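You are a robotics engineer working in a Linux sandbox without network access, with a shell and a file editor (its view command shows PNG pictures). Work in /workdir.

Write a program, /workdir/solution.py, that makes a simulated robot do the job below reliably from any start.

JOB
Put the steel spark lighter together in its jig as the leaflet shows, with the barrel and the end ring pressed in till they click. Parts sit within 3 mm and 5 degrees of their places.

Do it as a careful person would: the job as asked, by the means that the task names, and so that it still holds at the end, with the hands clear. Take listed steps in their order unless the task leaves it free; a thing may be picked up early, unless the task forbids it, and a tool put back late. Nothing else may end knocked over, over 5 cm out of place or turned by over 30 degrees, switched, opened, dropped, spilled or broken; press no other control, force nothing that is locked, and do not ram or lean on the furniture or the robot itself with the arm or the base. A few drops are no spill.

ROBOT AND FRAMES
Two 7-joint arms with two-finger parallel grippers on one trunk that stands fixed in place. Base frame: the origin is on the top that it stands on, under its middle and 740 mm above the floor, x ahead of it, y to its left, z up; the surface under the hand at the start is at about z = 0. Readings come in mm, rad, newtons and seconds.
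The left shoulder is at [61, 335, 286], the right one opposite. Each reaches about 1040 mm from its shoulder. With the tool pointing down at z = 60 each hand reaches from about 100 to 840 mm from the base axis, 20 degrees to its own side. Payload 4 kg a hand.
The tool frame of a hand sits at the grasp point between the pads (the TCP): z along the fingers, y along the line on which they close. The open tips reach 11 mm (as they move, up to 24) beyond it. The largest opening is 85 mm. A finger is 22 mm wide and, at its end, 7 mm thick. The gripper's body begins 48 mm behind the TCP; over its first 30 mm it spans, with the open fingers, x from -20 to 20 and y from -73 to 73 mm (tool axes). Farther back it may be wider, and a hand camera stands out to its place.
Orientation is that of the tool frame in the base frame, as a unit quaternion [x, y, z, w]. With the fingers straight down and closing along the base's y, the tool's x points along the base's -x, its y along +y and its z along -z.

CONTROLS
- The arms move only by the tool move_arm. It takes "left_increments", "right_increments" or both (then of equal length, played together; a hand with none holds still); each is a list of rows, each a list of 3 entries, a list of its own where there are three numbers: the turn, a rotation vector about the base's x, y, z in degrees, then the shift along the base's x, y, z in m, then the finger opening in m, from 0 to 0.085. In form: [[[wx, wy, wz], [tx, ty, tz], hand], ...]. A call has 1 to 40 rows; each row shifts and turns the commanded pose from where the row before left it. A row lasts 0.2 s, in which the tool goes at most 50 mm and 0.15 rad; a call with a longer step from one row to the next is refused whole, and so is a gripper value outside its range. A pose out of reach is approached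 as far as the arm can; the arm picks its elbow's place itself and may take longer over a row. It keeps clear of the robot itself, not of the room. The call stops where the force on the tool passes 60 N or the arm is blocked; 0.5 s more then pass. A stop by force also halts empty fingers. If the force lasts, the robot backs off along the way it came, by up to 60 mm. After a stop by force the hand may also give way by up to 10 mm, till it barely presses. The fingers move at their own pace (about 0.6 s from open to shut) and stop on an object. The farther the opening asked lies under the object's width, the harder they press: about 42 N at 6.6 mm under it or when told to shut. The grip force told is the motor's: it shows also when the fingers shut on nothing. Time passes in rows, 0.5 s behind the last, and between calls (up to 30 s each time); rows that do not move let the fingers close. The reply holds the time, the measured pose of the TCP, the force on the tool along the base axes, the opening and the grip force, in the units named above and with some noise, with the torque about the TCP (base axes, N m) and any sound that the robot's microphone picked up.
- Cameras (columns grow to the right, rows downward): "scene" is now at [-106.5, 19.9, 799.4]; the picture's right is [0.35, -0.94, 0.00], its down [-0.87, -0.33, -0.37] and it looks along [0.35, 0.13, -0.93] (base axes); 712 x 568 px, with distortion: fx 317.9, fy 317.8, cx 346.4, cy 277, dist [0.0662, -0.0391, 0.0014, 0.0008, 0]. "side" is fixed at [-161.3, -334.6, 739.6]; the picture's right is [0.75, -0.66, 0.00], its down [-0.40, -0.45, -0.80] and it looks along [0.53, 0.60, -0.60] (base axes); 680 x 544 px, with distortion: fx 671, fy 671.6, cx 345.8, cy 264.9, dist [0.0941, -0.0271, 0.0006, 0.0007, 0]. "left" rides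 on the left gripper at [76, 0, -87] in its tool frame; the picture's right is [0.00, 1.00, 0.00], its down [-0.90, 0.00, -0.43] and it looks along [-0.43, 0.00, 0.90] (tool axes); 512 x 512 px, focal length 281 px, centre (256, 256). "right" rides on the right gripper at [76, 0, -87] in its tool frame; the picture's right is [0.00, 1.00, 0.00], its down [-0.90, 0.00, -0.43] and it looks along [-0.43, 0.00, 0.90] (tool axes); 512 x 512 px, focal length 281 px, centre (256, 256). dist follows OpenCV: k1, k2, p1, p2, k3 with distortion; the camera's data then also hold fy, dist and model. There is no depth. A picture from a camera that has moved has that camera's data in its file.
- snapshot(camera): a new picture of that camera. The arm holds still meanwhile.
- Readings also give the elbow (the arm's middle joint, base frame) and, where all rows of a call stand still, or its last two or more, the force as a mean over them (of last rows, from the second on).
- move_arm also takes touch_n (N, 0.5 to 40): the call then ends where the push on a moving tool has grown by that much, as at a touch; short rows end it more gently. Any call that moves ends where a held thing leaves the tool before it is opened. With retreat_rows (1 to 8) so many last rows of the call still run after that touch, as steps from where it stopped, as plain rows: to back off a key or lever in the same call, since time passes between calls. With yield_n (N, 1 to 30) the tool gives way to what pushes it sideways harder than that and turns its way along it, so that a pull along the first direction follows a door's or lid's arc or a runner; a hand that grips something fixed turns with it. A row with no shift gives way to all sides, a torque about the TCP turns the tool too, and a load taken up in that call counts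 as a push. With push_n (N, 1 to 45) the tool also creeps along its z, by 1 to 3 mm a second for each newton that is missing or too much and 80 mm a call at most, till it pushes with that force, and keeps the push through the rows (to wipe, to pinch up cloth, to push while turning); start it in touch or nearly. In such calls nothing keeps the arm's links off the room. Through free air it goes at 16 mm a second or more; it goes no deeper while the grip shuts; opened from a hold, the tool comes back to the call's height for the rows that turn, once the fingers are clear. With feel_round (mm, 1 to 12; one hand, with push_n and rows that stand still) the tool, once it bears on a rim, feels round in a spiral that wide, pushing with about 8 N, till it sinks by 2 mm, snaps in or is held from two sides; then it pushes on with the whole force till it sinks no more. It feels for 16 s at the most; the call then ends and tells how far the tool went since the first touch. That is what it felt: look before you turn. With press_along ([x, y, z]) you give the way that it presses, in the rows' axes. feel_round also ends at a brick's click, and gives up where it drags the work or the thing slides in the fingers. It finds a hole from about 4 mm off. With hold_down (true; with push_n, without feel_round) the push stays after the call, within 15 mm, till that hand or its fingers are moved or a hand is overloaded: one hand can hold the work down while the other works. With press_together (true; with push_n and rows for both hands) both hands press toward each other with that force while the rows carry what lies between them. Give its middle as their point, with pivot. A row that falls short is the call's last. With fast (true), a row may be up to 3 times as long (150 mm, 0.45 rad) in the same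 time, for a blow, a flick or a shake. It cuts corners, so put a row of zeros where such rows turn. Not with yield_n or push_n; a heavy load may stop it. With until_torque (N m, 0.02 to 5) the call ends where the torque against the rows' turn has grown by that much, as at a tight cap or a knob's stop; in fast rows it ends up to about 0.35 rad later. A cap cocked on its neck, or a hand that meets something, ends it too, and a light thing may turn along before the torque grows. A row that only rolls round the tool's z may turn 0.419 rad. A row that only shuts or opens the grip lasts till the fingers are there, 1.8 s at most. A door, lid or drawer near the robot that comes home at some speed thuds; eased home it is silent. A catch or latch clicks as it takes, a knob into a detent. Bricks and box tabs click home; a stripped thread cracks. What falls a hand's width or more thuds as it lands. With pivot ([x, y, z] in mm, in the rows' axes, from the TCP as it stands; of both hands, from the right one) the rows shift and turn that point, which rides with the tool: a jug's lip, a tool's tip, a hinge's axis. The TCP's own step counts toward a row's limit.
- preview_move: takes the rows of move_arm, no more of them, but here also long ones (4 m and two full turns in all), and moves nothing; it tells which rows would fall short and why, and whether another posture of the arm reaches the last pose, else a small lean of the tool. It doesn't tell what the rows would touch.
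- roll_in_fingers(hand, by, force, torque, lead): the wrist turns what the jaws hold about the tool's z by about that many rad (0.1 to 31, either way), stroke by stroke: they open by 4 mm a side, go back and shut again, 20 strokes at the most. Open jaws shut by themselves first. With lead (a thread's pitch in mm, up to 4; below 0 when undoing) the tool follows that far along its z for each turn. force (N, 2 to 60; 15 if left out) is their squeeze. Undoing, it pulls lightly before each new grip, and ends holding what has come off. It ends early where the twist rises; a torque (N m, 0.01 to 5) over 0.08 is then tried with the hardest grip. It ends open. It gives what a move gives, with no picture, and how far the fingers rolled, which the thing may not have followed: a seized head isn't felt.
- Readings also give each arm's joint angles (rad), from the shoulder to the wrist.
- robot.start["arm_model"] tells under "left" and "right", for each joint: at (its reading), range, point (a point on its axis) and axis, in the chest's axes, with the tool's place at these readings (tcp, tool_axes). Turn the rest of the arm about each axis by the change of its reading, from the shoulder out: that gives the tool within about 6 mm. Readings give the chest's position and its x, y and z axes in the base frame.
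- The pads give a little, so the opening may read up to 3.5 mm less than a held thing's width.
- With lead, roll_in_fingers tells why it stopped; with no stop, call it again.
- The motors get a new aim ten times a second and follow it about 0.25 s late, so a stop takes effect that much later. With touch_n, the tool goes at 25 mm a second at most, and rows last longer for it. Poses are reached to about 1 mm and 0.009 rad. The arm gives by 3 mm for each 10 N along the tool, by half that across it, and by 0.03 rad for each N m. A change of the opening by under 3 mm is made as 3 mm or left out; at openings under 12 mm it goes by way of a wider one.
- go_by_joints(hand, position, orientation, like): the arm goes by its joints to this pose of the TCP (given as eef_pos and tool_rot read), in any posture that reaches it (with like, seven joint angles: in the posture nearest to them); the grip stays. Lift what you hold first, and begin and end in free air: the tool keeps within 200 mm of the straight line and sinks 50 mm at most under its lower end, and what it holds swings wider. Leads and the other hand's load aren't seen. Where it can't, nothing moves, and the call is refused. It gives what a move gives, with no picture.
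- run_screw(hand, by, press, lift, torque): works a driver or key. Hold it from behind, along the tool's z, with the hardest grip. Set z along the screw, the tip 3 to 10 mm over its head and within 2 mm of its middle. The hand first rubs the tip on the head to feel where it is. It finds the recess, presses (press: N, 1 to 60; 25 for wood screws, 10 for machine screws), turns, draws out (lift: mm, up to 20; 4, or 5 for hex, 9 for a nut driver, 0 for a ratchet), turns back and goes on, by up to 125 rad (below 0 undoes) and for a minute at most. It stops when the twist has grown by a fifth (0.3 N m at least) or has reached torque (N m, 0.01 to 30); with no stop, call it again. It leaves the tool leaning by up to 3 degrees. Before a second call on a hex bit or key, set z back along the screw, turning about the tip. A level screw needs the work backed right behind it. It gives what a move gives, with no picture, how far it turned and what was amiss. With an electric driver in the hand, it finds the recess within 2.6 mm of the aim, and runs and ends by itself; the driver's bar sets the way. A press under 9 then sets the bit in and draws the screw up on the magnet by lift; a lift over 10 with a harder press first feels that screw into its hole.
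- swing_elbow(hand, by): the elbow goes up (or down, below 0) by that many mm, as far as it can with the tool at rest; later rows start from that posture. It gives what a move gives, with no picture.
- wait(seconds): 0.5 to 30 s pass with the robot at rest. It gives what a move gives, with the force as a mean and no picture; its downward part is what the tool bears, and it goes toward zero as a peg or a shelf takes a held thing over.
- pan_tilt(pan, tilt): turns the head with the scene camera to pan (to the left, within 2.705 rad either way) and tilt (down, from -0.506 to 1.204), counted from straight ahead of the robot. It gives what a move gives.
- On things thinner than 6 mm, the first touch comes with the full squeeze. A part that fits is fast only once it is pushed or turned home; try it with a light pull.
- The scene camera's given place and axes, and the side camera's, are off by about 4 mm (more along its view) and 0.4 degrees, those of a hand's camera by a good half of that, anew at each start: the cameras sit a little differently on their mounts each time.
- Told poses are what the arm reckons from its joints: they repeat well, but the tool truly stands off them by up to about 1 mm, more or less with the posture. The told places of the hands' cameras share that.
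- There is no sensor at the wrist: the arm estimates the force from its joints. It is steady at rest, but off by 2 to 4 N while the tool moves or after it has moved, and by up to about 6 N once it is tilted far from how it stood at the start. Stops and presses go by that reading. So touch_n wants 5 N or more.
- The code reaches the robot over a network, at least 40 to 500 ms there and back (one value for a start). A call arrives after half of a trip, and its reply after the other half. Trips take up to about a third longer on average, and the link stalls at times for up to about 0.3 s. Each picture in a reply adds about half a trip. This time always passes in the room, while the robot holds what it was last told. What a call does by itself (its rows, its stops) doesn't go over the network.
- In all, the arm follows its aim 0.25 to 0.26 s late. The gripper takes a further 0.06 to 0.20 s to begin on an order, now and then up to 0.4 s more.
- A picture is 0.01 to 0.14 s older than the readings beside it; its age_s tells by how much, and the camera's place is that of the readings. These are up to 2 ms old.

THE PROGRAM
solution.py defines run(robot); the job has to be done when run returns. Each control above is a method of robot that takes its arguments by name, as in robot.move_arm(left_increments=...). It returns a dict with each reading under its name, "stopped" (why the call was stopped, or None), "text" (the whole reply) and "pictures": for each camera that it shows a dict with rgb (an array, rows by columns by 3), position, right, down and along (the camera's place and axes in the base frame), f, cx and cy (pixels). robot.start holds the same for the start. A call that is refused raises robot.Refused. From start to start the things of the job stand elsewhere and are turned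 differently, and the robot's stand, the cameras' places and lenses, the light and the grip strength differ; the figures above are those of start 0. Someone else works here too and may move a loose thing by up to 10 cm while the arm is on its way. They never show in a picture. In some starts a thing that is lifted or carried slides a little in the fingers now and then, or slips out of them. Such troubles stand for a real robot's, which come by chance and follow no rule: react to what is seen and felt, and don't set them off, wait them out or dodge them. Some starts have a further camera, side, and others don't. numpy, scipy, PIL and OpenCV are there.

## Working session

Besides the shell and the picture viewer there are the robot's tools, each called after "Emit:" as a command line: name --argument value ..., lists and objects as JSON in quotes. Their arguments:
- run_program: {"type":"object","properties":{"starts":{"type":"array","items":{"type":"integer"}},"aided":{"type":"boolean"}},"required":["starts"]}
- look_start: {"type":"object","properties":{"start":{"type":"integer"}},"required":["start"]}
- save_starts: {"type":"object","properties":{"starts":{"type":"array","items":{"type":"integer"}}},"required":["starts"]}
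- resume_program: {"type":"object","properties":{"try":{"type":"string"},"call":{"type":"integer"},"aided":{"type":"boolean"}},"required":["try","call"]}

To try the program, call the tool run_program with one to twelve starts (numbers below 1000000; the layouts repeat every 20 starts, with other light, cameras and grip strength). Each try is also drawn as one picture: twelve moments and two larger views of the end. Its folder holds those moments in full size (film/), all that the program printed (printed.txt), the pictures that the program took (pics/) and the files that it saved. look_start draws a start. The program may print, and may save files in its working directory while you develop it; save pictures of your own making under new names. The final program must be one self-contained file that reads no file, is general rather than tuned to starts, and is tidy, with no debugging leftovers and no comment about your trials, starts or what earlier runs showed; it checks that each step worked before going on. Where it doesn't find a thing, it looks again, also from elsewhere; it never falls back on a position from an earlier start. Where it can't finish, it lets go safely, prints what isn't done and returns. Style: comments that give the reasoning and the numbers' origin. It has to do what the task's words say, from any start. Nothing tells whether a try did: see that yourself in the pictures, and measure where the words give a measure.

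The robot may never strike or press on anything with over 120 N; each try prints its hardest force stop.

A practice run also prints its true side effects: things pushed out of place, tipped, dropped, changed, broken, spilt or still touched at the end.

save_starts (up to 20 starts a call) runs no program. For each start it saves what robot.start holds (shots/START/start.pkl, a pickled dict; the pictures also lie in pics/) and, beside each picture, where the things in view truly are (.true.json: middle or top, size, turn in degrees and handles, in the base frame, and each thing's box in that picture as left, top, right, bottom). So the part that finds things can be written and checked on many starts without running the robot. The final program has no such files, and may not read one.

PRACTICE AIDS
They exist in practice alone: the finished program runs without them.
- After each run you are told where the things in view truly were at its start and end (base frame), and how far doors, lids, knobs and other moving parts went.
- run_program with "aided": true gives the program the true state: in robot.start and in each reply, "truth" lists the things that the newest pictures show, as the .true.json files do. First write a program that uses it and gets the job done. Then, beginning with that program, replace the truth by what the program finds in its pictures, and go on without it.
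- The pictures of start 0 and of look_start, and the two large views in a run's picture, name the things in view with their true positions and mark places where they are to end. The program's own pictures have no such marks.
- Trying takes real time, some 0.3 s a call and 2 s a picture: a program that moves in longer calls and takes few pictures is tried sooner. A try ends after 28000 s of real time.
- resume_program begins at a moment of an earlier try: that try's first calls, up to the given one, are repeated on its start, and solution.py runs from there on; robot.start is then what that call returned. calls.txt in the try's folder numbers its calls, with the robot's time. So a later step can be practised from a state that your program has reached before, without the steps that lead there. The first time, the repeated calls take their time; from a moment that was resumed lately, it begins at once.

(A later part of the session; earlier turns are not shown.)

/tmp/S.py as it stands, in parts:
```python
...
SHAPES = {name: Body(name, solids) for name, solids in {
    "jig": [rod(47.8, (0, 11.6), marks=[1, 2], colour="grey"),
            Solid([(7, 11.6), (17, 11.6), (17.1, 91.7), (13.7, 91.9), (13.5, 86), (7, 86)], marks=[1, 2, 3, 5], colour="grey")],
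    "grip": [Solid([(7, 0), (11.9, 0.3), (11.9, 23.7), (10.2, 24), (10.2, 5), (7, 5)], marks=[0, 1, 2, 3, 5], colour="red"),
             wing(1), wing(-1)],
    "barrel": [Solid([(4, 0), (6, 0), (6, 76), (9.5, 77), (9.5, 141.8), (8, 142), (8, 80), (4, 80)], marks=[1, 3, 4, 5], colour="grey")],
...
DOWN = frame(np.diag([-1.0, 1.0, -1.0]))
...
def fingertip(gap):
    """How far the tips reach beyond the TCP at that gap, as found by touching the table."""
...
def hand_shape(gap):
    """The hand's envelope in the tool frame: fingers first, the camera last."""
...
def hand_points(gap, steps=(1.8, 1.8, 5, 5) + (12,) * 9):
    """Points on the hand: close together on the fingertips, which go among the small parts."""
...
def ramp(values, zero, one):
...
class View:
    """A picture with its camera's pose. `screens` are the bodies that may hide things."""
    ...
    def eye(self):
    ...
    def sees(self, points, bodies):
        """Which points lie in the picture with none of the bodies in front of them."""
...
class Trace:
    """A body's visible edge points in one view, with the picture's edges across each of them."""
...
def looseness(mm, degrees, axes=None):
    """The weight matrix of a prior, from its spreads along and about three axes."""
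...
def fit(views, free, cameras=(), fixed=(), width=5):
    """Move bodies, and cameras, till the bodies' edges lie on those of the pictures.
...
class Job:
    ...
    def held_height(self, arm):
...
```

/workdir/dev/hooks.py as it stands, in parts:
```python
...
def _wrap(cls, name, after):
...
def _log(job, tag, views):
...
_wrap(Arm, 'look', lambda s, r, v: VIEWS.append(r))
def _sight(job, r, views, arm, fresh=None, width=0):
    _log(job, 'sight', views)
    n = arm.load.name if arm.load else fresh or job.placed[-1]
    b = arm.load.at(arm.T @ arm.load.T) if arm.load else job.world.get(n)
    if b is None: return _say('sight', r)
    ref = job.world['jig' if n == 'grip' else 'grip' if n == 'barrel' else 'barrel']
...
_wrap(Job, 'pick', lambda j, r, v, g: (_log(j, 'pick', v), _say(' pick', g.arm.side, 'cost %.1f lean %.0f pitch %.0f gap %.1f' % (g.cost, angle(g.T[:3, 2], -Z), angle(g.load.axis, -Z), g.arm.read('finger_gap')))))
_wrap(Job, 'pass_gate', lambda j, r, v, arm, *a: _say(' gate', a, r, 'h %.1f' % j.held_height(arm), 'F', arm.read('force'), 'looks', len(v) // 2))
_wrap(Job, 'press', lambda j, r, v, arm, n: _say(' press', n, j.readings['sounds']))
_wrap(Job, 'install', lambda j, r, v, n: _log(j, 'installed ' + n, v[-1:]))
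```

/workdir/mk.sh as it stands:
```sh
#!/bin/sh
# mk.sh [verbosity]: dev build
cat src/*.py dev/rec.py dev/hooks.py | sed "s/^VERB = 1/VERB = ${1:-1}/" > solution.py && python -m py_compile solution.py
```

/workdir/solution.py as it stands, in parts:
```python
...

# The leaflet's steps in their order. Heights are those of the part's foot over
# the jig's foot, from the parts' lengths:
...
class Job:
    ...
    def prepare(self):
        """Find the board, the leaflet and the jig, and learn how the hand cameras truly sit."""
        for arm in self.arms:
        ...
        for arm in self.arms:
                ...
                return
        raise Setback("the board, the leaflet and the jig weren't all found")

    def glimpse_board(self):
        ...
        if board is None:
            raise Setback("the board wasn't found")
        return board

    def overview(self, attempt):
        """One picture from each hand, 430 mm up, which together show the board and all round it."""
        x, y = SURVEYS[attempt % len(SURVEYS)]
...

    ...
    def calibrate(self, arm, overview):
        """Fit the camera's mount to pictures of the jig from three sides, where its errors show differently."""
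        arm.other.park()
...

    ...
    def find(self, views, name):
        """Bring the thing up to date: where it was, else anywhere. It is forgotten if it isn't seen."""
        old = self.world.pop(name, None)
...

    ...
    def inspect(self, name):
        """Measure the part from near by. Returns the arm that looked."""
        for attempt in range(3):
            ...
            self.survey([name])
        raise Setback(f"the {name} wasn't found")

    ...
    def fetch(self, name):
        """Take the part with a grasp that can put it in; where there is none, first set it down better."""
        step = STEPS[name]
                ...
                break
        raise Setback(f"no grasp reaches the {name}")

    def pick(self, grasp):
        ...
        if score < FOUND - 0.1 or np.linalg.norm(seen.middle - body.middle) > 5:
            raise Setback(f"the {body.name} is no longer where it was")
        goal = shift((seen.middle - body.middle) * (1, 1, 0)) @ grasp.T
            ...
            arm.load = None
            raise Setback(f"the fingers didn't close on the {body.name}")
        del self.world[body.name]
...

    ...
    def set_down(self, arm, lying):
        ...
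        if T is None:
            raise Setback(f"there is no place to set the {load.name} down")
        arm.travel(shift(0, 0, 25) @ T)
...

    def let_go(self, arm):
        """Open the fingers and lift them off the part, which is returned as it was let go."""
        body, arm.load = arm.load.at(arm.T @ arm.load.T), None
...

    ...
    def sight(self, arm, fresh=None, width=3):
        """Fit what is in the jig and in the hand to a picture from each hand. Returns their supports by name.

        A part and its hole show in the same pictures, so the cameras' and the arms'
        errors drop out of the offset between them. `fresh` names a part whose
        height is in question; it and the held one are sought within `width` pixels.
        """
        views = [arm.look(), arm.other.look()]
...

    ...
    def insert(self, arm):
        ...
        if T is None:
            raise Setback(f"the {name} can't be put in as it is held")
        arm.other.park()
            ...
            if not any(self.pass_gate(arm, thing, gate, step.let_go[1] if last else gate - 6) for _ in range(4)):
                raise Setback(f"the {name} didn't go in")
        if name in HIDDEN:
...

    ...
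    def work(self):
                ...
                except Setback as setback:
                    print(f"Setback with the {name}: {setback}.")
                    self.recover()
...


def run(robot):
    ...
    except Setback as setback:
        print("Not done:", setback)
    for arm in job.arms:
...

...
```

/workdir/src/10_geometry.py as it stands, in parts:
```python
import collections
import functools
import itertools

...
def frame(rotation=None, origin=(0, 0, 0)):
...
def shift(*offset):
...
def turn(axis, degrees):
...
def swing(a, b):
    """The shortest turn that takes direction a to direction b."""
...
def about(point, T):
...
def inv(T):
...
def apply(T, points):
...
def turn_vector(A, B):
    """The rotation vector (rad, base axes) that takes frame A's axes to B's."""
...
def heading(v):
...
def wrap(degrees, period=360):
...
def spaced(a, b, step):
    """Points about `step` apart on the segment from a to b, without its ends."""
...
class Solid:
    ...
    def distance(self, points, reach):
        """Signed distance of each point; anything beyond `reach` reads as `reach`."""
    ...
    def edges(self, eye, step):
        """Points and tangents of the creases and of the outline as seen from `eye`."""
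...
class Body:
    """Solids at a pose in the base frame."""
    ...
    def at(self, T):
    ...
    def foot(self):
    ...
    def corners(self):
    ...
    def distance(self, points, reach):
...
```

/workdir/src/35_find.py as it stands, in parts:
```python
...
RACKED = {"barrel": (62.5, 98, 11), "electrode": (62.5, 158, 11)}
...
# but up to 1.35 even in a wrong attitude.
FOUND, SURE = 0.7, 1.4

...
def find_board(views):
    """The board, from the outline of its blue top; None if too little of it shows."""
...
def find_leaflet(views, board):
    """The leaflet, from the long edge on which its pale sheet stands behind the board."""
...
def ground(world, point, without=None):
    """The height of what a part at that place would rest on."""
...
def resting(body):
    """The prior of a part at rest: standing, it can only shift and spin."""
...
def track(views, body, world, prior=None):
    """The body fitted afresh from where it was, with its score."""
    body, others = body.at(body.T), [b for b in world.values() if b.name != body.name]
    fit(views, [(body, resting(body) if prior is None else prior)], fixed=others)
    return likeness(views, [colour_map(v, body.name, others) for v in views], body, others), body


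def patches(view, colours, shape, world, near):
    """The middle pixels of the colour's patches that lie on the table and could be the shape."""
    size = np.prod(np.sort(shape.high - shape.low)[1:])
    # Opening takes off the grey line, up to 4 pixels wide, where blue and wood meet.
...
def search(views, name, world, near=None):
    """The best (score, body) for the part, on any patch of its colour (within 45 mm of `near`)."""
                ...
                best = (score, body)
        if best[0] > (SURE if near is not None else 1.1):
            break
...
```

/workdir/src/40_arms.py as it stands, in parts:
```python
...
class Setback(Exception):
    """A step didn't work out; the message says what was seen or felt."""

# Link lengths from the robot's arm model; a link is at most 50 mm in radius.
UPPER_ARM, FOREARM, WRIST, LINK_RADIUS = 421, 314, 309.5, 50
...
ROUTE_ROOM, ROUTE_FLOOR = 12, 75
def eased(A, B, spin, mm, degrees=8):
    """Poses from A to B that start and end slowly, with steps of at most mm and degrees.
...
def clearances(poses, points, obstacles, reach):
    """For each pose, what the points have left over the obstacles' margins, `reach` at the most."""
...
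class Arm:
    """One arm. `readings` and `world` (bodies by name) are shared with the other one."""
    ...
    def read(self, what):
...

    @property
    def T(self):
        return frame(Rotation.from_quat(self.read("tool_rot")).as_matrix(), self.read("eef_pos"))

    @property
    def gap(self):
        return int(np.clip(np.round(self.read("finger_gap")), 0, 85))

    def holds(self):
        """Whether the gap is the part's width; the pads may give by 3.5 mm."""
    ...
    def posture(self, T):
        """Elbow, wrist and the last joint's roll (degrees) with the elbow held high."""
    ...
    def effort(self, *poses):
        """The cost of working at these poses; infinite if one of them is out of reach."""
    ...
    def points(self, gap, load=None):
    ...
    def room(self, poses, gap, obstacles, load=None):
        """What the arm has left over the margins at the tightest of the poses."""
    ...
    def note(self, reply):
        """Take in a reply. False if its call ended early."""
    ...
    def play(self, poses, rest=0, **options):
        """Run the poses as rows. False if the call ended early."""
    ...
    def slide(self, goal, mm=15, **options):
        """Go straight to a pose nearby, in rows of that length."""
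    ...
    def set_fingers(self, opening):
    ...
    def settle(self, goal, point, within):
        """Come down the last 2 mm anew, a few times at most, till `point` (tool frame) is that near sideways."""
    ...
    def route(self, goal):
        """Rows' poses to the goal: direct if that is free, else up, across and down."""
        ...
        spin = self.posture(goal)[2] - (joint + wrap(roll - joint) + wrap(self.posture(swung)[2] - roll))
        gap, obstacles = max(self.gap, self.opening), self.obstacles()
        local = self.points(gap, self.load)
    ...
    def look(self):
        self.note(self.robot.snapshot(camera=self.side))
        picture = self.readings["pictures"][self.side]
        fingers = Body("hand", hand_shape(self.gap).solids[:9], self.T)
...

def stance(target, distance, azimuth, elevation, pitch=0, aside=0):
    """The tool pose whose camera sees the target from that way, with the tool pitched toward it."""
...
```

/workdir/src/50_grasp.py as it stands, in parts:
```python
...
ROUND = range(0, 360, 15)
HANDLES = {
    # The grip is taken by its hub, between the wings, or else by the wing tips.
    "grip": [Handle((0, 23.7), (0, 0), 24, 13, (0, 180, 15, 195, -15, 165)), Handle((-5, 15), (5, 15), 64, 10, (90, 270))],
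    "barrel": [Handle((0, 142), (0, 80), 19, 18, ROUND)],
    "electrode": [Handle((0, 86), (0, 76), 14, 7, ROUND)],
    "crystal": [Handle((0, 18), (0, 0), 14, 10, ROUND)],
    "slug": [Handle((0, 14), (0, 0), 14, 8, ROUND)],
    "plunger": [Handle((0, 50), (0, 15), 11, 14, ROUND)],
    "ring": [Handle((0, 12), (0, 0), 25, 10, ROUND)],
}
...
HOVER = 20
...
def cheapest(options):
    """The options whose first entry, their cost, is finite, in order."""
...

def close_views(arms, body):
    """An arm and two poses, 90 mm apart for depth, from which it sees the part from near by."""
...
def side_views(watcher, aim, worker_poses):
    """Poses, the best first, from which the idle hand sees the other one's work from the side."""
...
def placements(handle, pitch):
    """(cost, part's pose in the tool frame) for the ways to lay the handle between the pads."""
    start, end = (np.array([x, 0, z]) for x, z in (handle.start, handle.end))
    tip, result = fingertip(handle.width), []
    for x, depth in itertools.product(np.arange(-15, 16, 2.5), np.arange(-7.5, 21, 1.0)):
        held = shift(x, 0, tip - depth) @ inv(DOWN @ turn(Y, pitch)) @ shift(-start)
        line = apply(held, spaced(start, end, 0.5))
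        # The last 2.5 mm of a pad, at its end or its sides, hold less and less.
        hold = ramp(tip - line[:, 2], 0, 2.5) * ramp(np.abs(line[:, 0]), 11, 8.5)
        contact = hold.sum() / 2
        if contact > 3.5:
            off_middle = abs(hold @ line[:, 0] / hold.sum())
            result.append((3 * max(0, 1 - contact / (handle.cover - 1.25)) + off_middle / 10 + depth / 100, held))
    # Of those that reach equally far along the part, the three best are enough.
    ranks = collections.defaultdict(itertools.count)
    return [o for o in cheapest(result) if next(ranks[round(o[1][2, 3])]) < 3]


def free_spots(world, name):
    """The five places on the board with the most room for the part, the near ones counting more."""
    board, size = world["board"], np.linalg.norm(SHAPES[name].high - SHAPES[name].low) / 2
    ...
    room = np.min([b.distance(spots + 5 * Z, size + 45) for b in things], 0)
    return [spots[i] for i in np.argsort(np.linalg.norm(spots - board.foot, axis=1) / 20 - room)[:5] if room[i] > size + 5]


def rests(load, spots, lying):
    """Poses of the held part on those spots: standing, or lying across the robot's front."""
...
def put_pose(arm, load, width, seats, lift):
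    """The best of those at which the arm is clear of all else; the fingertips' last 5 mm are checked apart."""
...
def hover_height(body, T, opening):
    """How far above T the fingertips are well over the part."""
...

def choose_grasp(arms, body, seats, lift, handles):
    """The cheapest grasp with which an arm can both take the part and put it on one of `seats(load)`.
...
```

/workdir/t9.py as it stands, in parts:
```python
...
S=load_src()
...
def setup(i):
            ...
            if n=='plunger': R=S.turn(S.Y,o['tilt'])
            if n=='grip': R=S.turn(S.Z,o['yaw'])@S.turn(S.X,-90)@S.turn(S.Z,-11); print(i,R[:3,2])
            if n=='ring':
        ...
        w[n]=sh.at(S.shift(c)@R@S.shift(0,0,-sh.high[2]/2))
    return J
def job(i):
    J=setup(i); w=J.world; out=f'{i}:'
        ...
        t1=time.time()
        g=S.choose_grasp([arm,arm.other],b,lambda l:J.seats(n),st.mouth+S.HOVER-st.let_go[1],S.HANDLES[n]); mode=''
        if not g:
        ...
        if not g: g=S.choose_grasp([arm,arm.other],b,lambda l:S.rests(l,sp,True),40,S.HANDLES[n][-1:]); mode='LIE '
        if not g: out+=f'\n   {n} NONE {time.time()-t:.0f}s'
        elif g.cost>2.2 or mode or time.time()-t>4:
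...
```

```bash
cd /workdir && python - <<'E'
p='src/50_grasp.py'; s=open(p).read()
a=s.index('    start, end = (np.array'); b=s.index('def free_spots')
s=s[:a]+'''    start, end = (np.array([x, 0, z]) for x, z in (handle.start, handle.end))
    tip, result = fingertip(handle.width), []
    for x in np.arange(-15, 16, 3):
        most = 3
        for depth in np.arange(-7.5, 21):
            held = shift(x, 0, tip - depth) @ inv(DOWN @ turn(Y, pitch)) @ shift(-start)
            line = apply(held, spaced(start, end, 0.5))
            # The last few millimetres of a pad, at its end or its sides, hold less and less.
            hold = ramp(tip - line[:, 2], 0, 4) * ramp(np.abs(line[:, 0]), 11, 8.5)
            contact = min(hold.sum() / 2, handle.cover)
            # Going deeper is worth it only while the pads get more of the part.
            if contact > most + 0.2:
                most = contact
                result.append((3 * (1 - contact / handle.cover) + abs(hold @ line[:, 0] / hold.sum()) / 10, held))
    return cheapest(result)


'''+s[b:]
for a_,b_ in (('24, 13, (0','24, 11.5, (0'),('64, 10, (90','64, 8, (90'),('19, 18, ROUND','19, 16.5, ROUND'),('14, 7, ROUND','14, 5.5, ROUND'),('14, 10, ROUND','14, 8.5, ROUND'),('14, 8, ROUND','14, 6.5, ROUND'),('11, 14, ROUND','11, 12.5, ROUND'),('25, 10, ROUND','25, 8.5, ROUND')):
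    assert a_ in s,a_; s=s.replace(a_,b_)
s=s.replace('''    return [spots[i] for i in np.argsort(np.linalg.norm(spots - board.foot, axis=1) / 20 - room)[:5] if room[i] > size + 5]''',
'''    # Both arms work at ease round (330, 0).
    order = np.argsort(np.linalg.norm((spots - (330, 0, 0)) * (1, 0.4, 0), axis=1) / 8 - room)
    return [spots[i] for i in order[:5] if room[i] > size + 5]''').replace("with the most room for the part, the near ones counting more","that suit best for setting the part down")
s=s.replace('''def close_views(''','''def easiest(arm, poses, gap, obstacles):
    """Of these poses, the free one that takes the least effort and the least turning."""
    for _, T in cheapest((arm.effort(T) + np.linalg.norm(turn_vector(arm.T, T)), T) for T in poses):
        if arm.room([T], gap, obstacles) >= 0:
            return T
    raise Setback(f"the {arm.side} hand can't get over the jig")


def close_views(''')
open(p,'w').write(s)

p='src/35_find.py'; s=open(p).read()
s=s.replace('''    fit(views, [(body, resting(body) if prior is None else prior)], fixed=others)
''','''    fit(views, [(body, resting(body) if prior is None else prior)], fixed=others)
    if prior is None and 4 < body.tilt < 176:
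        # Depth is what the pictures tell least well, but the part has to rest on something.
        gap = min(b.distance(body.corners, 5).min() for b in others if b.name in ("table", "board", "jig"))
        body.T = shift(0, 0, -gap) @ body.T
        fit(views, [(body, looseness((2, 2, 0.3), 2))], fixed=others, width=3)
''')
open(p,'w').write(s)

p='src/40_arms.py'; s=open(p).read()
a=s.index('        gap, obstacles = max(self.gap'); b=s.index('def stance(')
s=s[:a]+'''        # Empty fingers change their gap on the way.
        gaps = [self.gap] if self.load else [self.gap, self.opening]
        local, obstacles = self.points(min(gaps), self.load), self.obstacles()
        mm = 25 if self.load else 45
        top = max(start[2, 3], goal[2, 3])
        for height in [None] + list(np.arange(top, max(top, 420) + 1, 20)):
            A, B = (T if height is None else shift(0, 0, height - T[2, 3]) @ T for T in (start, goal))
            across = [A] + eased(A, B, spin, 15)
            if min(apply(T, local)[:, 2].min() for T in across) < ROUTE_FLOOR or max(map(self.strain, across)) > 1.3:
                continue
            if any(self.room(across, gap, obstacles, self.load) < ROUTE_ROOM - 1 for gap in set(gaps)):
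                continue
            if self.room(eased(B, goal, 0, 12), gaps[-1], obstacles, self.load) < 0:
                break
            return eased(start, A, 0, mm) + eased(A, B, spin, mm) + eased(B, goal, 0, mm)
        raise NoWay(f"the {self.side} hand has no free way")

    def travel(self, goal):
        """Go to a pose by a free route, and raise the elbow again, which sags outward in spins."""
        for _ in range(2):
            arrived = self.play(self.route(goal))
            if self.readings["stopped"]:
                raise Setback(f"the {self.side} hand was stopped on its way ({self.readings['stopped']})")
            sag = self.posture(self.T)[0][2] - self.read("elbow")[2]
            if sag > 25:
                self.note(self.robot.swing_elbow(hand=self.side, by=float(sag)))
            if arrived and np.linalg.norm((self.T - goal)[:3, 3]) < 8:
                return
        raise Setback(f"the {self.side} hand fell short of its aim")

    def park(self):
        if np.linalg.norm((self.T - self.home)[:3, 3]) > 10:
            self.travel(self.home)

    def look(self):
        self.note(self.robot.snapshot(camera=self.side))
        fingers = Body("hand", hand_shape(self.gap).solids[:9], self.T)
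        return View(self.readings["pictures"][self.side], self.mount, [fingers] + self.other.bodies())


'''+s[b:]
s=s.replace('''# Link lengths''','''class NoWay(Setback):
    """No free route was found, so nothing has moved."""


# Link lengths''')
s=s.replace('''    def holds(self):''','''    @property
    def held(self):
        """The held part in the base frame."""
        return self.load.at(self.T @ self.load.T)

    def holds(self):''')
open(p,'w').write(s)
E
cat > src/60_job.py <<'E'


# --------------------------------------------------------------------------
# The job
# --------------------------------------------------------------------------

# The leaflet's steps in their order. Heights are those of the part's foot over
# the foot of `base`, and follow from the parts' sizes:
#   seat     where it ends
#   mouth    where it would first meet what is already in the jig
#   gates    (thing, height) wherever it enters a close fit
#   let_go   where the fingers can open, and `lowest` where they open at the latest
Step = collections.namedtuple("Step", "base seat mouth gates let_go lowest")
STEPS = {
    "grip": Step("jig", 86, 92, [("jig", 92)], 87, 86),
    "barrel": Step("grip", -72, 24, [("grip", 5)], -67, -72),
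    "electrode": Step("barrel", 4, 142, [("barrel", 66)], 64, 56),
    "crystal": Step("barrel", 90, 142, [("barrel", 142)], 137, 131),
    "slug": Step("barrel", 108, 142, [("barrel", 142)], 138, 134),
    "plunger": Step("barrel", 124, 142, [("barrel", 142)], 127, 124.5),
    "ring": Step("barrel", 134, 177, [("plunger", 168), ("barrel", 142)], 137, 134),
}
# How far (degrees) each can lean in its seat.
PLAY = {"jig": 0.1, "grip": 0.4, "barrel": 0.3, "plunger": 1.5, "ring": 2}
# These vanish in the barrel.
HIDDEN = ("electrode", "crystal", "slug")
# These are pressed home with the fingertips, at this gap: the ring's leaves the plunger free.
PRESSED = {"barrel": 0, "ring": 14}
# Survey points over the board (x, and y to the hand's own side); each new try takes the next.
SURVEYS = [(85, 150), (30, 260), (100, 50)]
# A part that is where the fit has it shows 0.45 to 0.7 of its edges.
SUPPORTED = 0.3


class Job:
    def __init__(self, robot):
        self.robot, self.readings = robot, dict(robot.start, sounds=[])
        self.world = {name: SHAPES[name].at(np.eye(4)) for name in ("table", "robot")}
        self.arms = left, right = [Arm(robot, side, self.readings, self.world) for side in ("left", "right")]
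        left.other, right.other = right, left
        self.placed = []         # the parts that are in the jig
        self.clicked = []        # those of them that were heard to click
        self.worker = left       # the arm that put the last one in

    # ---- Looking round

    def prepare(self):
        """Find the board, the leaflet and the jig, and learn how the hand cameras truly sit."""
        for arm in self.arms:
            # At the height of its home a hand clears the leaflet, the tallest thing on the table.
            arm.rise(max(0, arm.home[2, 3] - arm.T[2, 3]), 30)
        for arm in self.arms:
            arm.park()
        self.world["board"] = self.glimpse_board()
        for attempt in range(len(SURVEYS)):
            views = self.overview(attempt)
            if self.find_furniture(views) and all(map(self.calibrate, self.arms, views)):
                for arm, view in zip(self.arms, views):
                    view.T = view.told @ arm.mount
                self.find_furniture(views, calibrated=True)
                return
        raise Setback("the board, the leaflet and the jig weren't all found")

    def glimpse_board(self):
        board = find_board([View(self.robot.start["pictures"]["scene"])])
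        for pan in (0, 0.4, -0.4):
            if board is None:
                self.robot.pan_tilt(pan=pan, tilt=1.15)
                board = find_board([View(self.robot.snapshot(camera="scene")["pictures"]["scene"])])
        if board is None:
            raise Setback("the board wasn't found")
        return board

    def overview(self, attempt):
        """One picture from each hand, 430 mm up, which together show the board and all round it."""
        x, y = SURVEYS[attempt % len(SURVEYS)]
        views = []
        for arm in self.arms:
            T = stance(self.world["board"].foot + (x, y * arm.sign, 0), 430, 0, 90)
            if arm.sign * (T - arm.other.T)[1, 3] < 280:
                arm.other.park()
            arm.opening = 0 if arm.load else 85
            arm.travel(T)
            views.append(arm.look())
        return views

    def find_furniture(self, views, calibrated=False):
        world = self.world
        board = find_board(views) or world["board"]
        leaflet = find_leaflet(views, board)
        if leaflet is None:
            return False
        flat = looseness((5, 5, 0.1), (0.01, 0.01, 1))
        camera = looseness(0.5, 0.1) if calibrated else looseness((2, 2, 3), 0.3)
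        fit(views, [(board, flat), (leaflet, flat)], [([view], camera) for view in views], width=8)
        world.update(board=board, leaflet=leaflet, wall=SHAPES["wall"].at(leaflet.T))
        world.update({name: SHAPES[name].at(board.T @ shift(place)) for name, place in RACKED.items()})
        return calibrated or self.find(views, "jig")

    def calibrate(self, arm, overview):
        """Fit the camera's mount to pictures of the jig from three sides, where its errors show differently."""
        arm.other.park()
        jig, views = self.upright("jig"), [overview]
        overview.T = overview.told @ arm.mount
        for side in (-1, 0, 1):
            arm.travel(stance(jig.foot + 50 * Z, 250, heading(jig.foot - arm.shoulder) + 110 * side, 68, aside=33 * side))
            views.append(arm.look())
        fit(views, [(jig, looseness((5, 5, 0.1), 0.05))], [(views, looseness((2, 2, 3), 0.3))], width=8)
        if min(Trace(view, jig, [], 2).support() for view in views) < SUPPORTED:
            return False
        arm.mount, self.world["jig"] = inv(overview.told) @ overview.T, jig
        return True

    def loose(self):
        held = [arm.load.name for arm in self.arms if arm.load]
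        return [name for name in STEPS if name not in self.placed + held]

    def find(self, views, name):
        """Bring the thing up to date: where it was, else anywhere. It is forgotten if it isn't seen."""
        old = self.world.pop(name, None)
        score, body = track(views, old, self.world) if old else (0, None)
        if score < (FOUND if name in RACKED else LIKELY):
            score, body = max((score, body), search(views, name, self.world), key=lambda found: found[0])
        if score > FOUND:
            self.world[name] = body
        return score > FOUND

    def survey(self, needed=()):
        """Find the jig and the loose parts; look from elsewhere while a needed one is missing."""
        # Big things first: each one that is found explains its own patch of colour.
        names = ["jig"] + sorted(self.loose(), key=lambda name: -np.ptp(SHAPES[name].corners, axis=0).max())
        jig = self.world["jig"]
        for attempt in range(len(SURVEYS)):
            views = self.overview(attempt)
            names = [name for name in names if not self.find(views, name)]
            if not set(names) & {"jig", *needed}:
                break
        moved = (self.world.setdefault("jig", jig).foot - jig.foot) * (1, 1, 0)
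        for name in set(self.placed) - set(HIDDEN):
            self.world[name].T = shift(moved) @ self.world[name].T

    def inspect(self, name):
        """Measure the part from near by. Returns the arm that looked."""
        for attempt in range(3):
            if name in self.world:
                old = self.world[name]
                arm, poses = close_views(self.arms, old)
                arm.other.park()
                arm.opening, views = 85, []
                for T in poses:
                    arm.travel(T)
                    views.append(arm.look())
                score, body = track(views, old, self.world)
                if score < (FOUND if name in RACKED else SURE):
                    score, body = max((score, body), search(views, name, self.world, old.middle), key=lambda found: found[0])
                if score > FOUND:
                    self.world[name] = body
                    if attempt or self.neighbours_stayed(views, body):
                        return arm
            self.survey([name])
        raise Setback(f"the {name} wasn't found")

    def neighbours_stayed(self, views, body):
        """Check those parts that are near enough to have been put in the fingers' way."""
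        for name in set(self.loose()) & set(self.world) - {body.name}:
            old = self.world[name]
            screens = [b for b in self.world.values() if b.name not in (name, "board", "table")]
            clear = [view for view in views if view.sees(old.corners, screens + view.screens).all()]
            if clear and np.linalg.norm((old.middle - body.middle)[:2]) < 170:
                if track(clear, old, self.world)[0] < FOUND - 0.2:
                    return False
        return True

    # ---- Places in the jig

    def level(self, name):
        """The height from which the part's step is counted."""
        return self.world[STEPS[name].base].foot[2]

    def height(self, body):
        return body.foot[2] - self.level(body.name)

    def upright(self, name):
        """The jig or a part in it, righted and at its proper height."""
        body = self.world[name]
        T = about(body.middle, swing(body.axis, Z)) @ body.T
        T[2, 3] = ground(self.world, body.foot, name) if name == "jig" else self.level(name) + STEPS[name].seat
        return body.at(T)

    def opening(self, thing):
        """Where the thing takes the next part: at its top, but the grip at the hole in its floor."""
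        return self.world[thing].foot if thing == "grip" else self.world[thing].top

    def seat(self, name, height, spin=0):
        """The part's pose at that height over its place; the grip's wings lie along the board."""
        x, y, _ = self.opening(STEPS[name].base)
        return shift(x, y, self.level(name) + height) @ turn(Z, heading(self.world["board"].T[:3, 1]) + spin)

    def seats(self, name):
        return [self.seat(name, STEPS[name].let_go, spin) for spin in ((0, 180) if name == "grip" else ROUND)]

    def wing_error(self, grip):
        return wrap(heading(grip.T[:3, 0]) - heading(self.world["board"].T[:3, 1]), 180)

    # ---- Taking a part

    def fetch(self, name):
        """Take the part with a grasp that can put it in; where there is none, first set it down better."""
        step, handles = STEPS[name], HANDLES[name]
        for _ in range(4):
            arm = self.inspect(name)
            arms, body = [arm, arm.other], self.world[name]
            grasp = choose_grasp(arms, body, handles, lambda load: self.seats(name), step.mouth + HOVER - step.let_go)
            if grasp:
                self.pick(grasp)
                return grasp.arm
            spots = free_spots(self.world, name)
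            for lying in ways_to_rest(name):
                # The grip comes to lie flat only when it is held by its wings.
                grasp = choose_grasp(arms, body, handles[-1:] if lying else handles, lambda load: rests(load, spots, lying), 40)
                if grasp:
                    self.pick(grasp)
                    self.set_down(grasp.arm, [lying])
                    break
            else:
                break
        raise Setback(f"no grasp reaches the {name}")

    def pick(self, grasp):
        arm, body = grasp.arm, self.world[grasp.load.name]
        arm.other.park()
        arm.opening = grasp.opening
        height = hover_height(body, grasp.T, grasp.opening)
        arm.travel(shift(0, 0, height) @ grasp.T)
        # One more look: the part may have been moved, and this arm has errors of its own.
        score, seen = track([arm.look()], body, self.world, looseness((2, 2, 0.3), (0.5, 0.5, 3)))
        if score < FOUND - 0.1 or np.linalg.norm(seen.middle - body.middle) > 5:
            raise Setback(f"the {body.name} is no longer where it was")
        goal = shift((seen.middle - body.middle) * (1, 1, 0)) @ grasp.T
        arm.slide(shift(0, 0, height - HOVER + 4) @ goal, 8)
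        if not arm.slide(goal, 3, touch_n=7) and arm.T[2, 3] > goal[2, 3] + 2:
            raise Setback(f"the fingers met something over the {body.name}")
        arm.set_fingers(0)
        arm.width = grasp.width
        if not arm.holds():
            raise Setback(f"the fingers didn't close on the {body.name}")
        # The pads have centred the part; along them it is where the hand happened to stop.
        arm.load = body.at(shift((inv(arm.T) @ goal)[:3, 3] * (1, 0, 1)) @ grasp.load.T)
        del self.world[body.name]
        # The rack's holes are 45 mm deep.
        arm.rise(60 if body.name in RACKED else 20, 6)
        self.check_hold(arm)

    def check_hold(self, arm):
        if not arm.holds():
            raise Setback(f"the {arm.load.name} slipped out of the fingers")

    def set_down(self, arm, ways):
        load = arm.load
        spots = free_spots(self.world, load.name)
        for lying in ways:
            T = put_pose(arm, load, arm.width, rests(load, spots, lying), 40)[1]
            if T is not None:
                arm.other.park()
                arm.travel(shift(0, 0, 25) @ T)
                self.check_hold(arm)
                if arm.slide(shift(0, 0, 10) @ T, 3, touch_n=6):
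                    arm.slide(shift(0, 0, -1) @ T, 1.2, touch_n=5)
                self.world[load.name] = self.let_go(arm)
                return
        raise Setback(f"there is no place to set the {load.name} down")

    def let_go(self, arm):
        """Open the fingers and lift them off the part, which is returned as it was let go."""
        body, arm.load = arm.held, None
        arm.set_fingers(arm.width + 12)
        arm.rise(hover_height(body, arm.T, arm.opening) + 10, 8)
        return body

    # ---- Putting a part in

    def watch(self, arm, aim, poses):
        """Bring the other hand to where it sees this one at those poses from the side."""
        arm.other.opening = 85
        for T in itertools.islice(side_views(arm.other, aim, poses), 8):
            with contextlib.suppress(NoWay):
                return arm.other.travel(T)
        raise Setback("the other hand can't get a view of the jig")

    def sight(self, arm, fresh=None, first=False):
        """Fit what is in the jig and in the hand to a picture from each hand. Returns their supports by name.

        A part and its hole show in the same pictures, so the cameras' and the arms'
        errors drop out of the offset between them. `fresh` names a part whose height
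        is in question; `first` says that the held one may have shifted since it was seen.
        """
        views = [arm.look(), arm.other.look()]
        cameras = [(views[:1], looseness(0.7, 0.15)), (views[1:], looseness(1.5, 0.3))]
        known, sought = [], []
        for name in ["jig"] + [name for name in self.placed if name not in HIDDEN + (fresh,)]:
            self.world[name] = self.upright(name)
            known.append((self.world[name], looseness((1, 1, 0.1 if name == "jig" else 0.6), (PLAY[name], PLAY[name], 3))))
        if fresh:
            sought.append((self.world[fresh], looseness((0.8, 0.8, 3), (PLAY[fresh], PLAY[fresh], 3))))
        if arm.load:
            # The pads leave a part free to slide along them and to swing about their line.
            spreads = ((3, 0.8, 3), (0.7, 2, 4)) if first else ((0.8, 0.6, 1.5), (0.2, 0.3, 1))
            sought.append((arm.held, looseness(*spreads, arm.T)))
        bodies = [body for body, _ in known + sought]
        fixed = [body for body in self.world.values() if body not in bodies]
        fit(views, known, cameras, fixed + bodies[len(known):], width=6)
        supports = fit(views, known + sought, cameras, fixed, width=7 if first else 4 if fresh else 3)
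        if arm.load:
            arm.load = arm.load.at(inv(arm.T) @ bodies[-1].T)
        return {body.name: support for body, support in zip(bodies, supports)}

    def aligned(self, arm, thing, height):
        """The tool pose that holds the part upright at that height, in line with the thing's opening."""
        held = arm.held
        righted = swing(held.axis, Z)
        if held.name == "grip":
            righted = turn(Z, -self.wing_error(held.at(righted @ held.T))) @ righted
        return shift(*self.opening(thing)[:2], self.level(held.name) + height) @ righted @ shift(-held.foot) @ arm.T

    def insert(self, arm):
        """Lower the held part into its place, by sight and by touch."""
        name = arm.load.name
        step = STEPS[name]
        lift = step.mouth + HOVER - step.let_go
        T = put_pose(arm, arm.load, arm.width, self.seats(name), lift)[1]
        if T is None:
            raise Setback(f"the {name} can't be put in as it is held")
        arm.other.park()
        arm.travel(shift(0, 0, lift) @ T)
        self.watch(arm, self.world[step.base].top, [T, arm.T])
        for _ in range(3):
            self.check_hold(arm)
            supports = self.sight(arm, first=True)
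            if min(supports[name], supports[step.base]) < SUPPORTED:
                raise Setback(f"the {name} or the {step.base} doesn't show where it should")
            arm.slide(self.aligned(arm, step.gates[0][0], step.mouth + 8), 5, touch_n=6)
            if all(any(self.pass_gate(arm, *gate) for _ in range(2)) for gate in step.gates):
                return
            arm.rise(step.mouth + HOVER - self.height(arm.held), 6)
        raise Setback(f"the {name} didn't go in")

    def pass_gate(self, arm, thing, gate):
        """Line the part up just over a close fit and lower it through. False if it doesn't get in."""
        name = arm.load.name
        step = STEPS[name]
        for _ in range(3):
            if abs(self.height(arm.held) - gate - 7) > 2.5:
                arm.slide(self.aligned(arm, thing, gate + 7), 4, touch_n=7)
            self.check_hold(arm)
            self.sight(arm)
            here = self.aligned(arm, thing, gate + 7)
            if np.linalg.norm((here - arm.T)[:2, 3]) < 1.5:
                break
            arm.slide(here, 2, touch_n=7)
        near = self.aligned(arm, thing, gate + 1.5)
        arm.slide(near, 2, touch_n=6)
        arm.settle(near, apply(inv(near), self.opening(thing)), 0.45)
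        if (thing, gate) != step.gates[-1]:
            arm.slide(self.aligned(arm, thing, gate - 7), 1.2, touch_n=6)
            return self.height(arm.held) < gate - 4
        # As deep as the fingertips allow, so that the part has little way to fall.
        poses = [self.aligned(arm, thing, height) for height in np.arange(step.let_go, step.lowest - 0.1, -0.5)]
        free = np.cumprod(clearances(poses, hand_points(arm.width), self.world.values(), 1) >= 0)
        goal, through = poses[max(0, free.sum() - 1)], self.aligned(arm, thing, gate - 4)
        # Rows of 1.2 mm keep a touch under 10 N, less than makes a part slide in the fingers.
        legs = [(through, 1.2), (shift(0, 0, 6) @ goal, 3)] if through[2, 3] > goal[2, 3] + 10 else []
        all(arm.slide(T, mm, touch_n=6) for T, mm in legs + [(goal, 1.2)])
        self.check_hold(arm)
        if self.height(arm.held) > min(step.let_go + 2, gate - 1.2):
            return False
        # A short part can tip over the rim without any force to speak of.
        return name not in HIDDEN or (self.sight(arm)[name] > SUPPORTED
                                      and np.linalg.norm((arm.held.top - self.opening(thing))[:2]) < 2.5)

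    def put_in(self, name):
        """One step of the leaflet, up to the check that the part is where it should be."""
        step = STEPS[name]
        arm = self.worker = next((arm for arm in self.arms if arm.load), None) or self.fetch(name)
        self.readings["sounds"].clear()
        self.insert(arm)
        self.world[name] = self.let_go(arm)
        if name in HIDDEN:
            arrived = self.look_into_barrel(arm, name)
        else:
            self.world[name] = SHAPES[name].at(self.seat(name, self.height(self.world[name])))
            arrived = self.sits(arm, name, 4.5 if name in PRESSED else 2.5)
        if not arrived:
            raise Setback(f"the {name} didn't end in its place")
        self.placed.append(name)

    def sits(self, arm, name, within):
        """Whether the pictures show the part that near (mm) to its height, and within 3 degrees."""
        support, body = self.sight(arm, fresh=name)[name], self.world[name]
        return (support > SUPPORTED and abs(self.height(body) - STEPS[name].seat) < within
                and body.tilt < 3.5 and (name != "grip" or abs(self.wing_error(body)) < 2.5))

    def look_into_barrel(self, arm, name):
        arm.other.park()
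        arm.opening, barrel = 85, self.world["barrel"]
        body = self.world.pop(name)
        arm.travel(easiest(arm, [stance(barrel.top, 135, azimuth, 90) for azimuth in ROUND], 85, arm.obstacles()))
        view = arm.look()
        return True

    # ---- Pressing a part home

    def press_home(self, name):
        """Press with the fingertips till the part clicks: with 45 N, the most that such a fit takes."""
        arm, gap = self.worker, PRESSED[name]
        # The fingertips wait over the plunger, where that stands out of the ring.
        rise = self.world["plunger" if name == "ring" else name].top[2] - self.world[name].top[2] + 8
        obstacles = [b for b in arm.obstacles(name, arm.other.home) if b.name != "plunger"]
        T = easiest(arm, [shift(self.world[name].top + fingertip(gap) * Z) @ turn(Z, spin) @ DOWN for spin in ROUND], gap, obstacles)
        waiting = shift(0, 0, rise + HOVER) @ T
        if np.linalg.norm(turn_vector(arm.T, T)) > 0.15 or np.linalg.norm((arm.T - waiting)[:3, 3]) > 40:
            arm.other.park()
            arm.opening = 36
            arm.travel(waiting)
            self.watch(arm, self.world[name].top, [T, waiting])
            if not self.sits(arm, name, 4.5):
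                raise Setback(f"the {name} doesn't show in its place")
        T[:3, 3] = self.world[name].top + fingertip(gap) * Z
        arm.opening = gap
        arm.slide(shift(0, 0, rise) @ T, 6, rest=2)
        arm.slide(shift(0, 0, 4) @ T, 3, touch_n=6)
        if arm.T[2, 3] < T[2, 3] + 6:
            arm.slide(shift(0, 0, -6) @ T, 1.2, touch_n=6)
            arm.play([], rest=12, push_n=45)
        # After a push the aim lies up to 20 mm deep.
        arm.rise(25, 6)
        arm.opening = 36
        arm.slide(shift(0, 0, rise + HOVER) @ T, 8)
        if any("snap" in sound or "click" in sound for sound in self.readings["sounds"]):
            self.clicked.append(name)
        if not self.sits(arm, name, 2.5) or name not in self.clicked:
            raise Setback(f"the {name} hasn't clicked home")

    # ---- The whole job

    def recover(self, keep_hold):
        """Get clear after a setback, and see afresh where everything is."""
        for arm in self.arms:
            if arm.load and not arm.holds():
                arm.load = None
            if arm.opening == 0 and not arm.load:
                arm.set_fingers(min(arm.gap + 12, 85))
        # The longest part needs the hand at 290 mm to be clear of the jig.
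        for arm in self.arms:
            arm.rise(max(0, 300 - arm.T[2, 3]), 12)
        self.survey()
        for arm in self.arms:
            if arm.load and not keep_hold:
                self.set_down(arm, ways_to_rest(arm.load.name))

    def persist(self, action, name):
        """Try a step up to six times. A hold that has failed twice is given up for a new one."""
        for attempt in range(6):
            try:
                if attempt:
                    self.recover(keep_hold=attempt % 2)
                return action(name)
            except (Setback, self.robot.Refused) as setback:
                print(f"Setback with the {name}: {setback}.")
        raise Setback(f"the {name} is not in its place")

    def work(self):
        self.prepare()
        self.survey(self.loose())
        for name in STEPS:
            self.persist(self.put_in, name)
            if name in PRESSED:
                self.persist(self.press_home, name)


def run(robot):
    job = Job(robot)
    try:
        job.work()
    except Setback as setback:
        print("Not done:", setback)
    for arm in job.arms:
        arm.park()
E
python - <<'E'
p='/workdir/src/50_grasp.py'; s=open(p).read()
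s=s.replace('def choose_grasp(arms, body, seats, lift, handles)','def choose_grasp(arms, body, handles, seats, lift)')
s=s.replace('''def rests(load''','''def ways_to_rest(name):
    """Whether the part is laid down or stood up, the better way first. The long ones would topple."""
    return [True] if name in RACKED else [False, True]


def rests(load''')
open(p,'w').write(s)
p='/workdir/src/35_find.py'; s=open(p).read()
s=s.replace('FOUND, SURE = 0.7, 1.4','FOUND, LIKELY, SURE = 0.7, 1.1, 1.4').replace('(SURE if near is not None else 1.1)','(LIKELY if near is None else SURE)')
open(p,'w').write(s)
p='/workdir/src/10_geometry.py'; s=open(p).read()
s=s.replace('import collections\n','import collections\nimport contextlib\n'); open(p,'w').write(s)
p='/workdir/dev/hooks.py'; s=open(p).read()
s=s.replace("fresh=None, width=0)","fresh=None, first=0)").replace("j.held_height(arm)","j.height(arm.held)").replace("'press', lambda j, r, v, arm, n","'press_home', lambda j, r, v, n")
s=s.replace("_wrap(Job, 'install', lambda j, r, v, n: _log(j, 'installed ' + n, v[-1:]))","_wrap(Job, 'look_into_barrel', lambda j, r, v, a, n: _log(j, 'installed ' + n, v[-1:]))")
open(p,'w').write(s)
p='/workdir/t9.py'; s=open(p).read()
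a=s.index("        g=S.choose_grasp([arm,arm.other],b,lambda l:J.seats"); b=s.index("        if not g: out+=")
s=s[:a]+'''        A=[arm,arm.other]; H=S.HANDLES[n]
        g=S.choose_grasp(A,b,H,lambda l:J.seats(n),st.mouth+S.HOVER-st.let_go); mode=''
        if not g: sp=S.free_spots(w,n); g=S.choose_grasp(A,b,H,lambda l:S.rests(l,sp,False),40); mode='STAND '
        if not g: g=S.choose_grasp(A,b,H[-1:],lambda l:S.rests(l,sp,True),40); mode='LIE '
'''+s[b:]
s=s.replace("; print(i,R[:3,2])","").replace("    return J\n","    if i in(1,3,7,10): n='grip' if i<4 else 'plunger'; w[n].T=pickle.load(open(f'/tmp/pose{i}.pkl','rb')); w[n].T[2,3]-=w[n].corners[:,2].min()\n    return J\n")
open(p,'w').write(s)
E
./mk.sh 1; OMP_NUM_THREADS=1 python t9.py 1 3 7 10 13 6 14 15
```

```text
1:
   grip LIE right cost 5.9 lean 12 pitch 90 top [-9.   0.  -2.5] open 80 strain 0.00 t 0.2+2.1
   crystal right cost 1.3 lean 0 pitch 0 top [  6.    0.  -10.5] open 30 strain 0.09 t 0.2+4.3
3:
   grip NONE 2s
7:
   grip right* cost 2.4 lean 0 pitch 0 top [  0.    0.  -13.8] open 40 strain 0.85 t 0.1+0.7
   plunger LIE right cost 4.5 lean 10 pitch 80 top [-17.95   0.    -6.02] open 27 strain 0.26 t 0.2+4.3
10:
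   slug left* cost 4.7 lean 20 pitch 20 top [-6.   0.  -6.5] open 30 strain 0.61 t 0.2+2.6
   plunger LIE left* cost 6.4 lean 8 pitch 80 top [-17.95   0.    -6.02] open 27 strain 0.62 t 0.2+2.5
   ring left cost 2.5 lean 26 pitch 10 top [ 0.   0.  -9.5] open 41 strain 0.00 t 0.1+1.0
13:
   slug right cost 2.8 lean 10 pitch 10 top [-3.   0.  -7.5] open 30 strain 0.52 t 0.2+3.9
   ring right cost 3.2 lean 1 pitch 35 top [ 3.   0.  -9.5] open 41 strain 0.18 t 0.2+2.1
6:
   slug left* cost 2.6 lean 10 pitch 10 top [ 0.   0.  -7.5] open 30 strain 0.61 t 0.1+0.8
14:
15:
   ring left cost 3.4 lean 27 pitch 10 top [ 0.   0.  -9.5] open 41 strain 0.50 t 0.2+1.7
```

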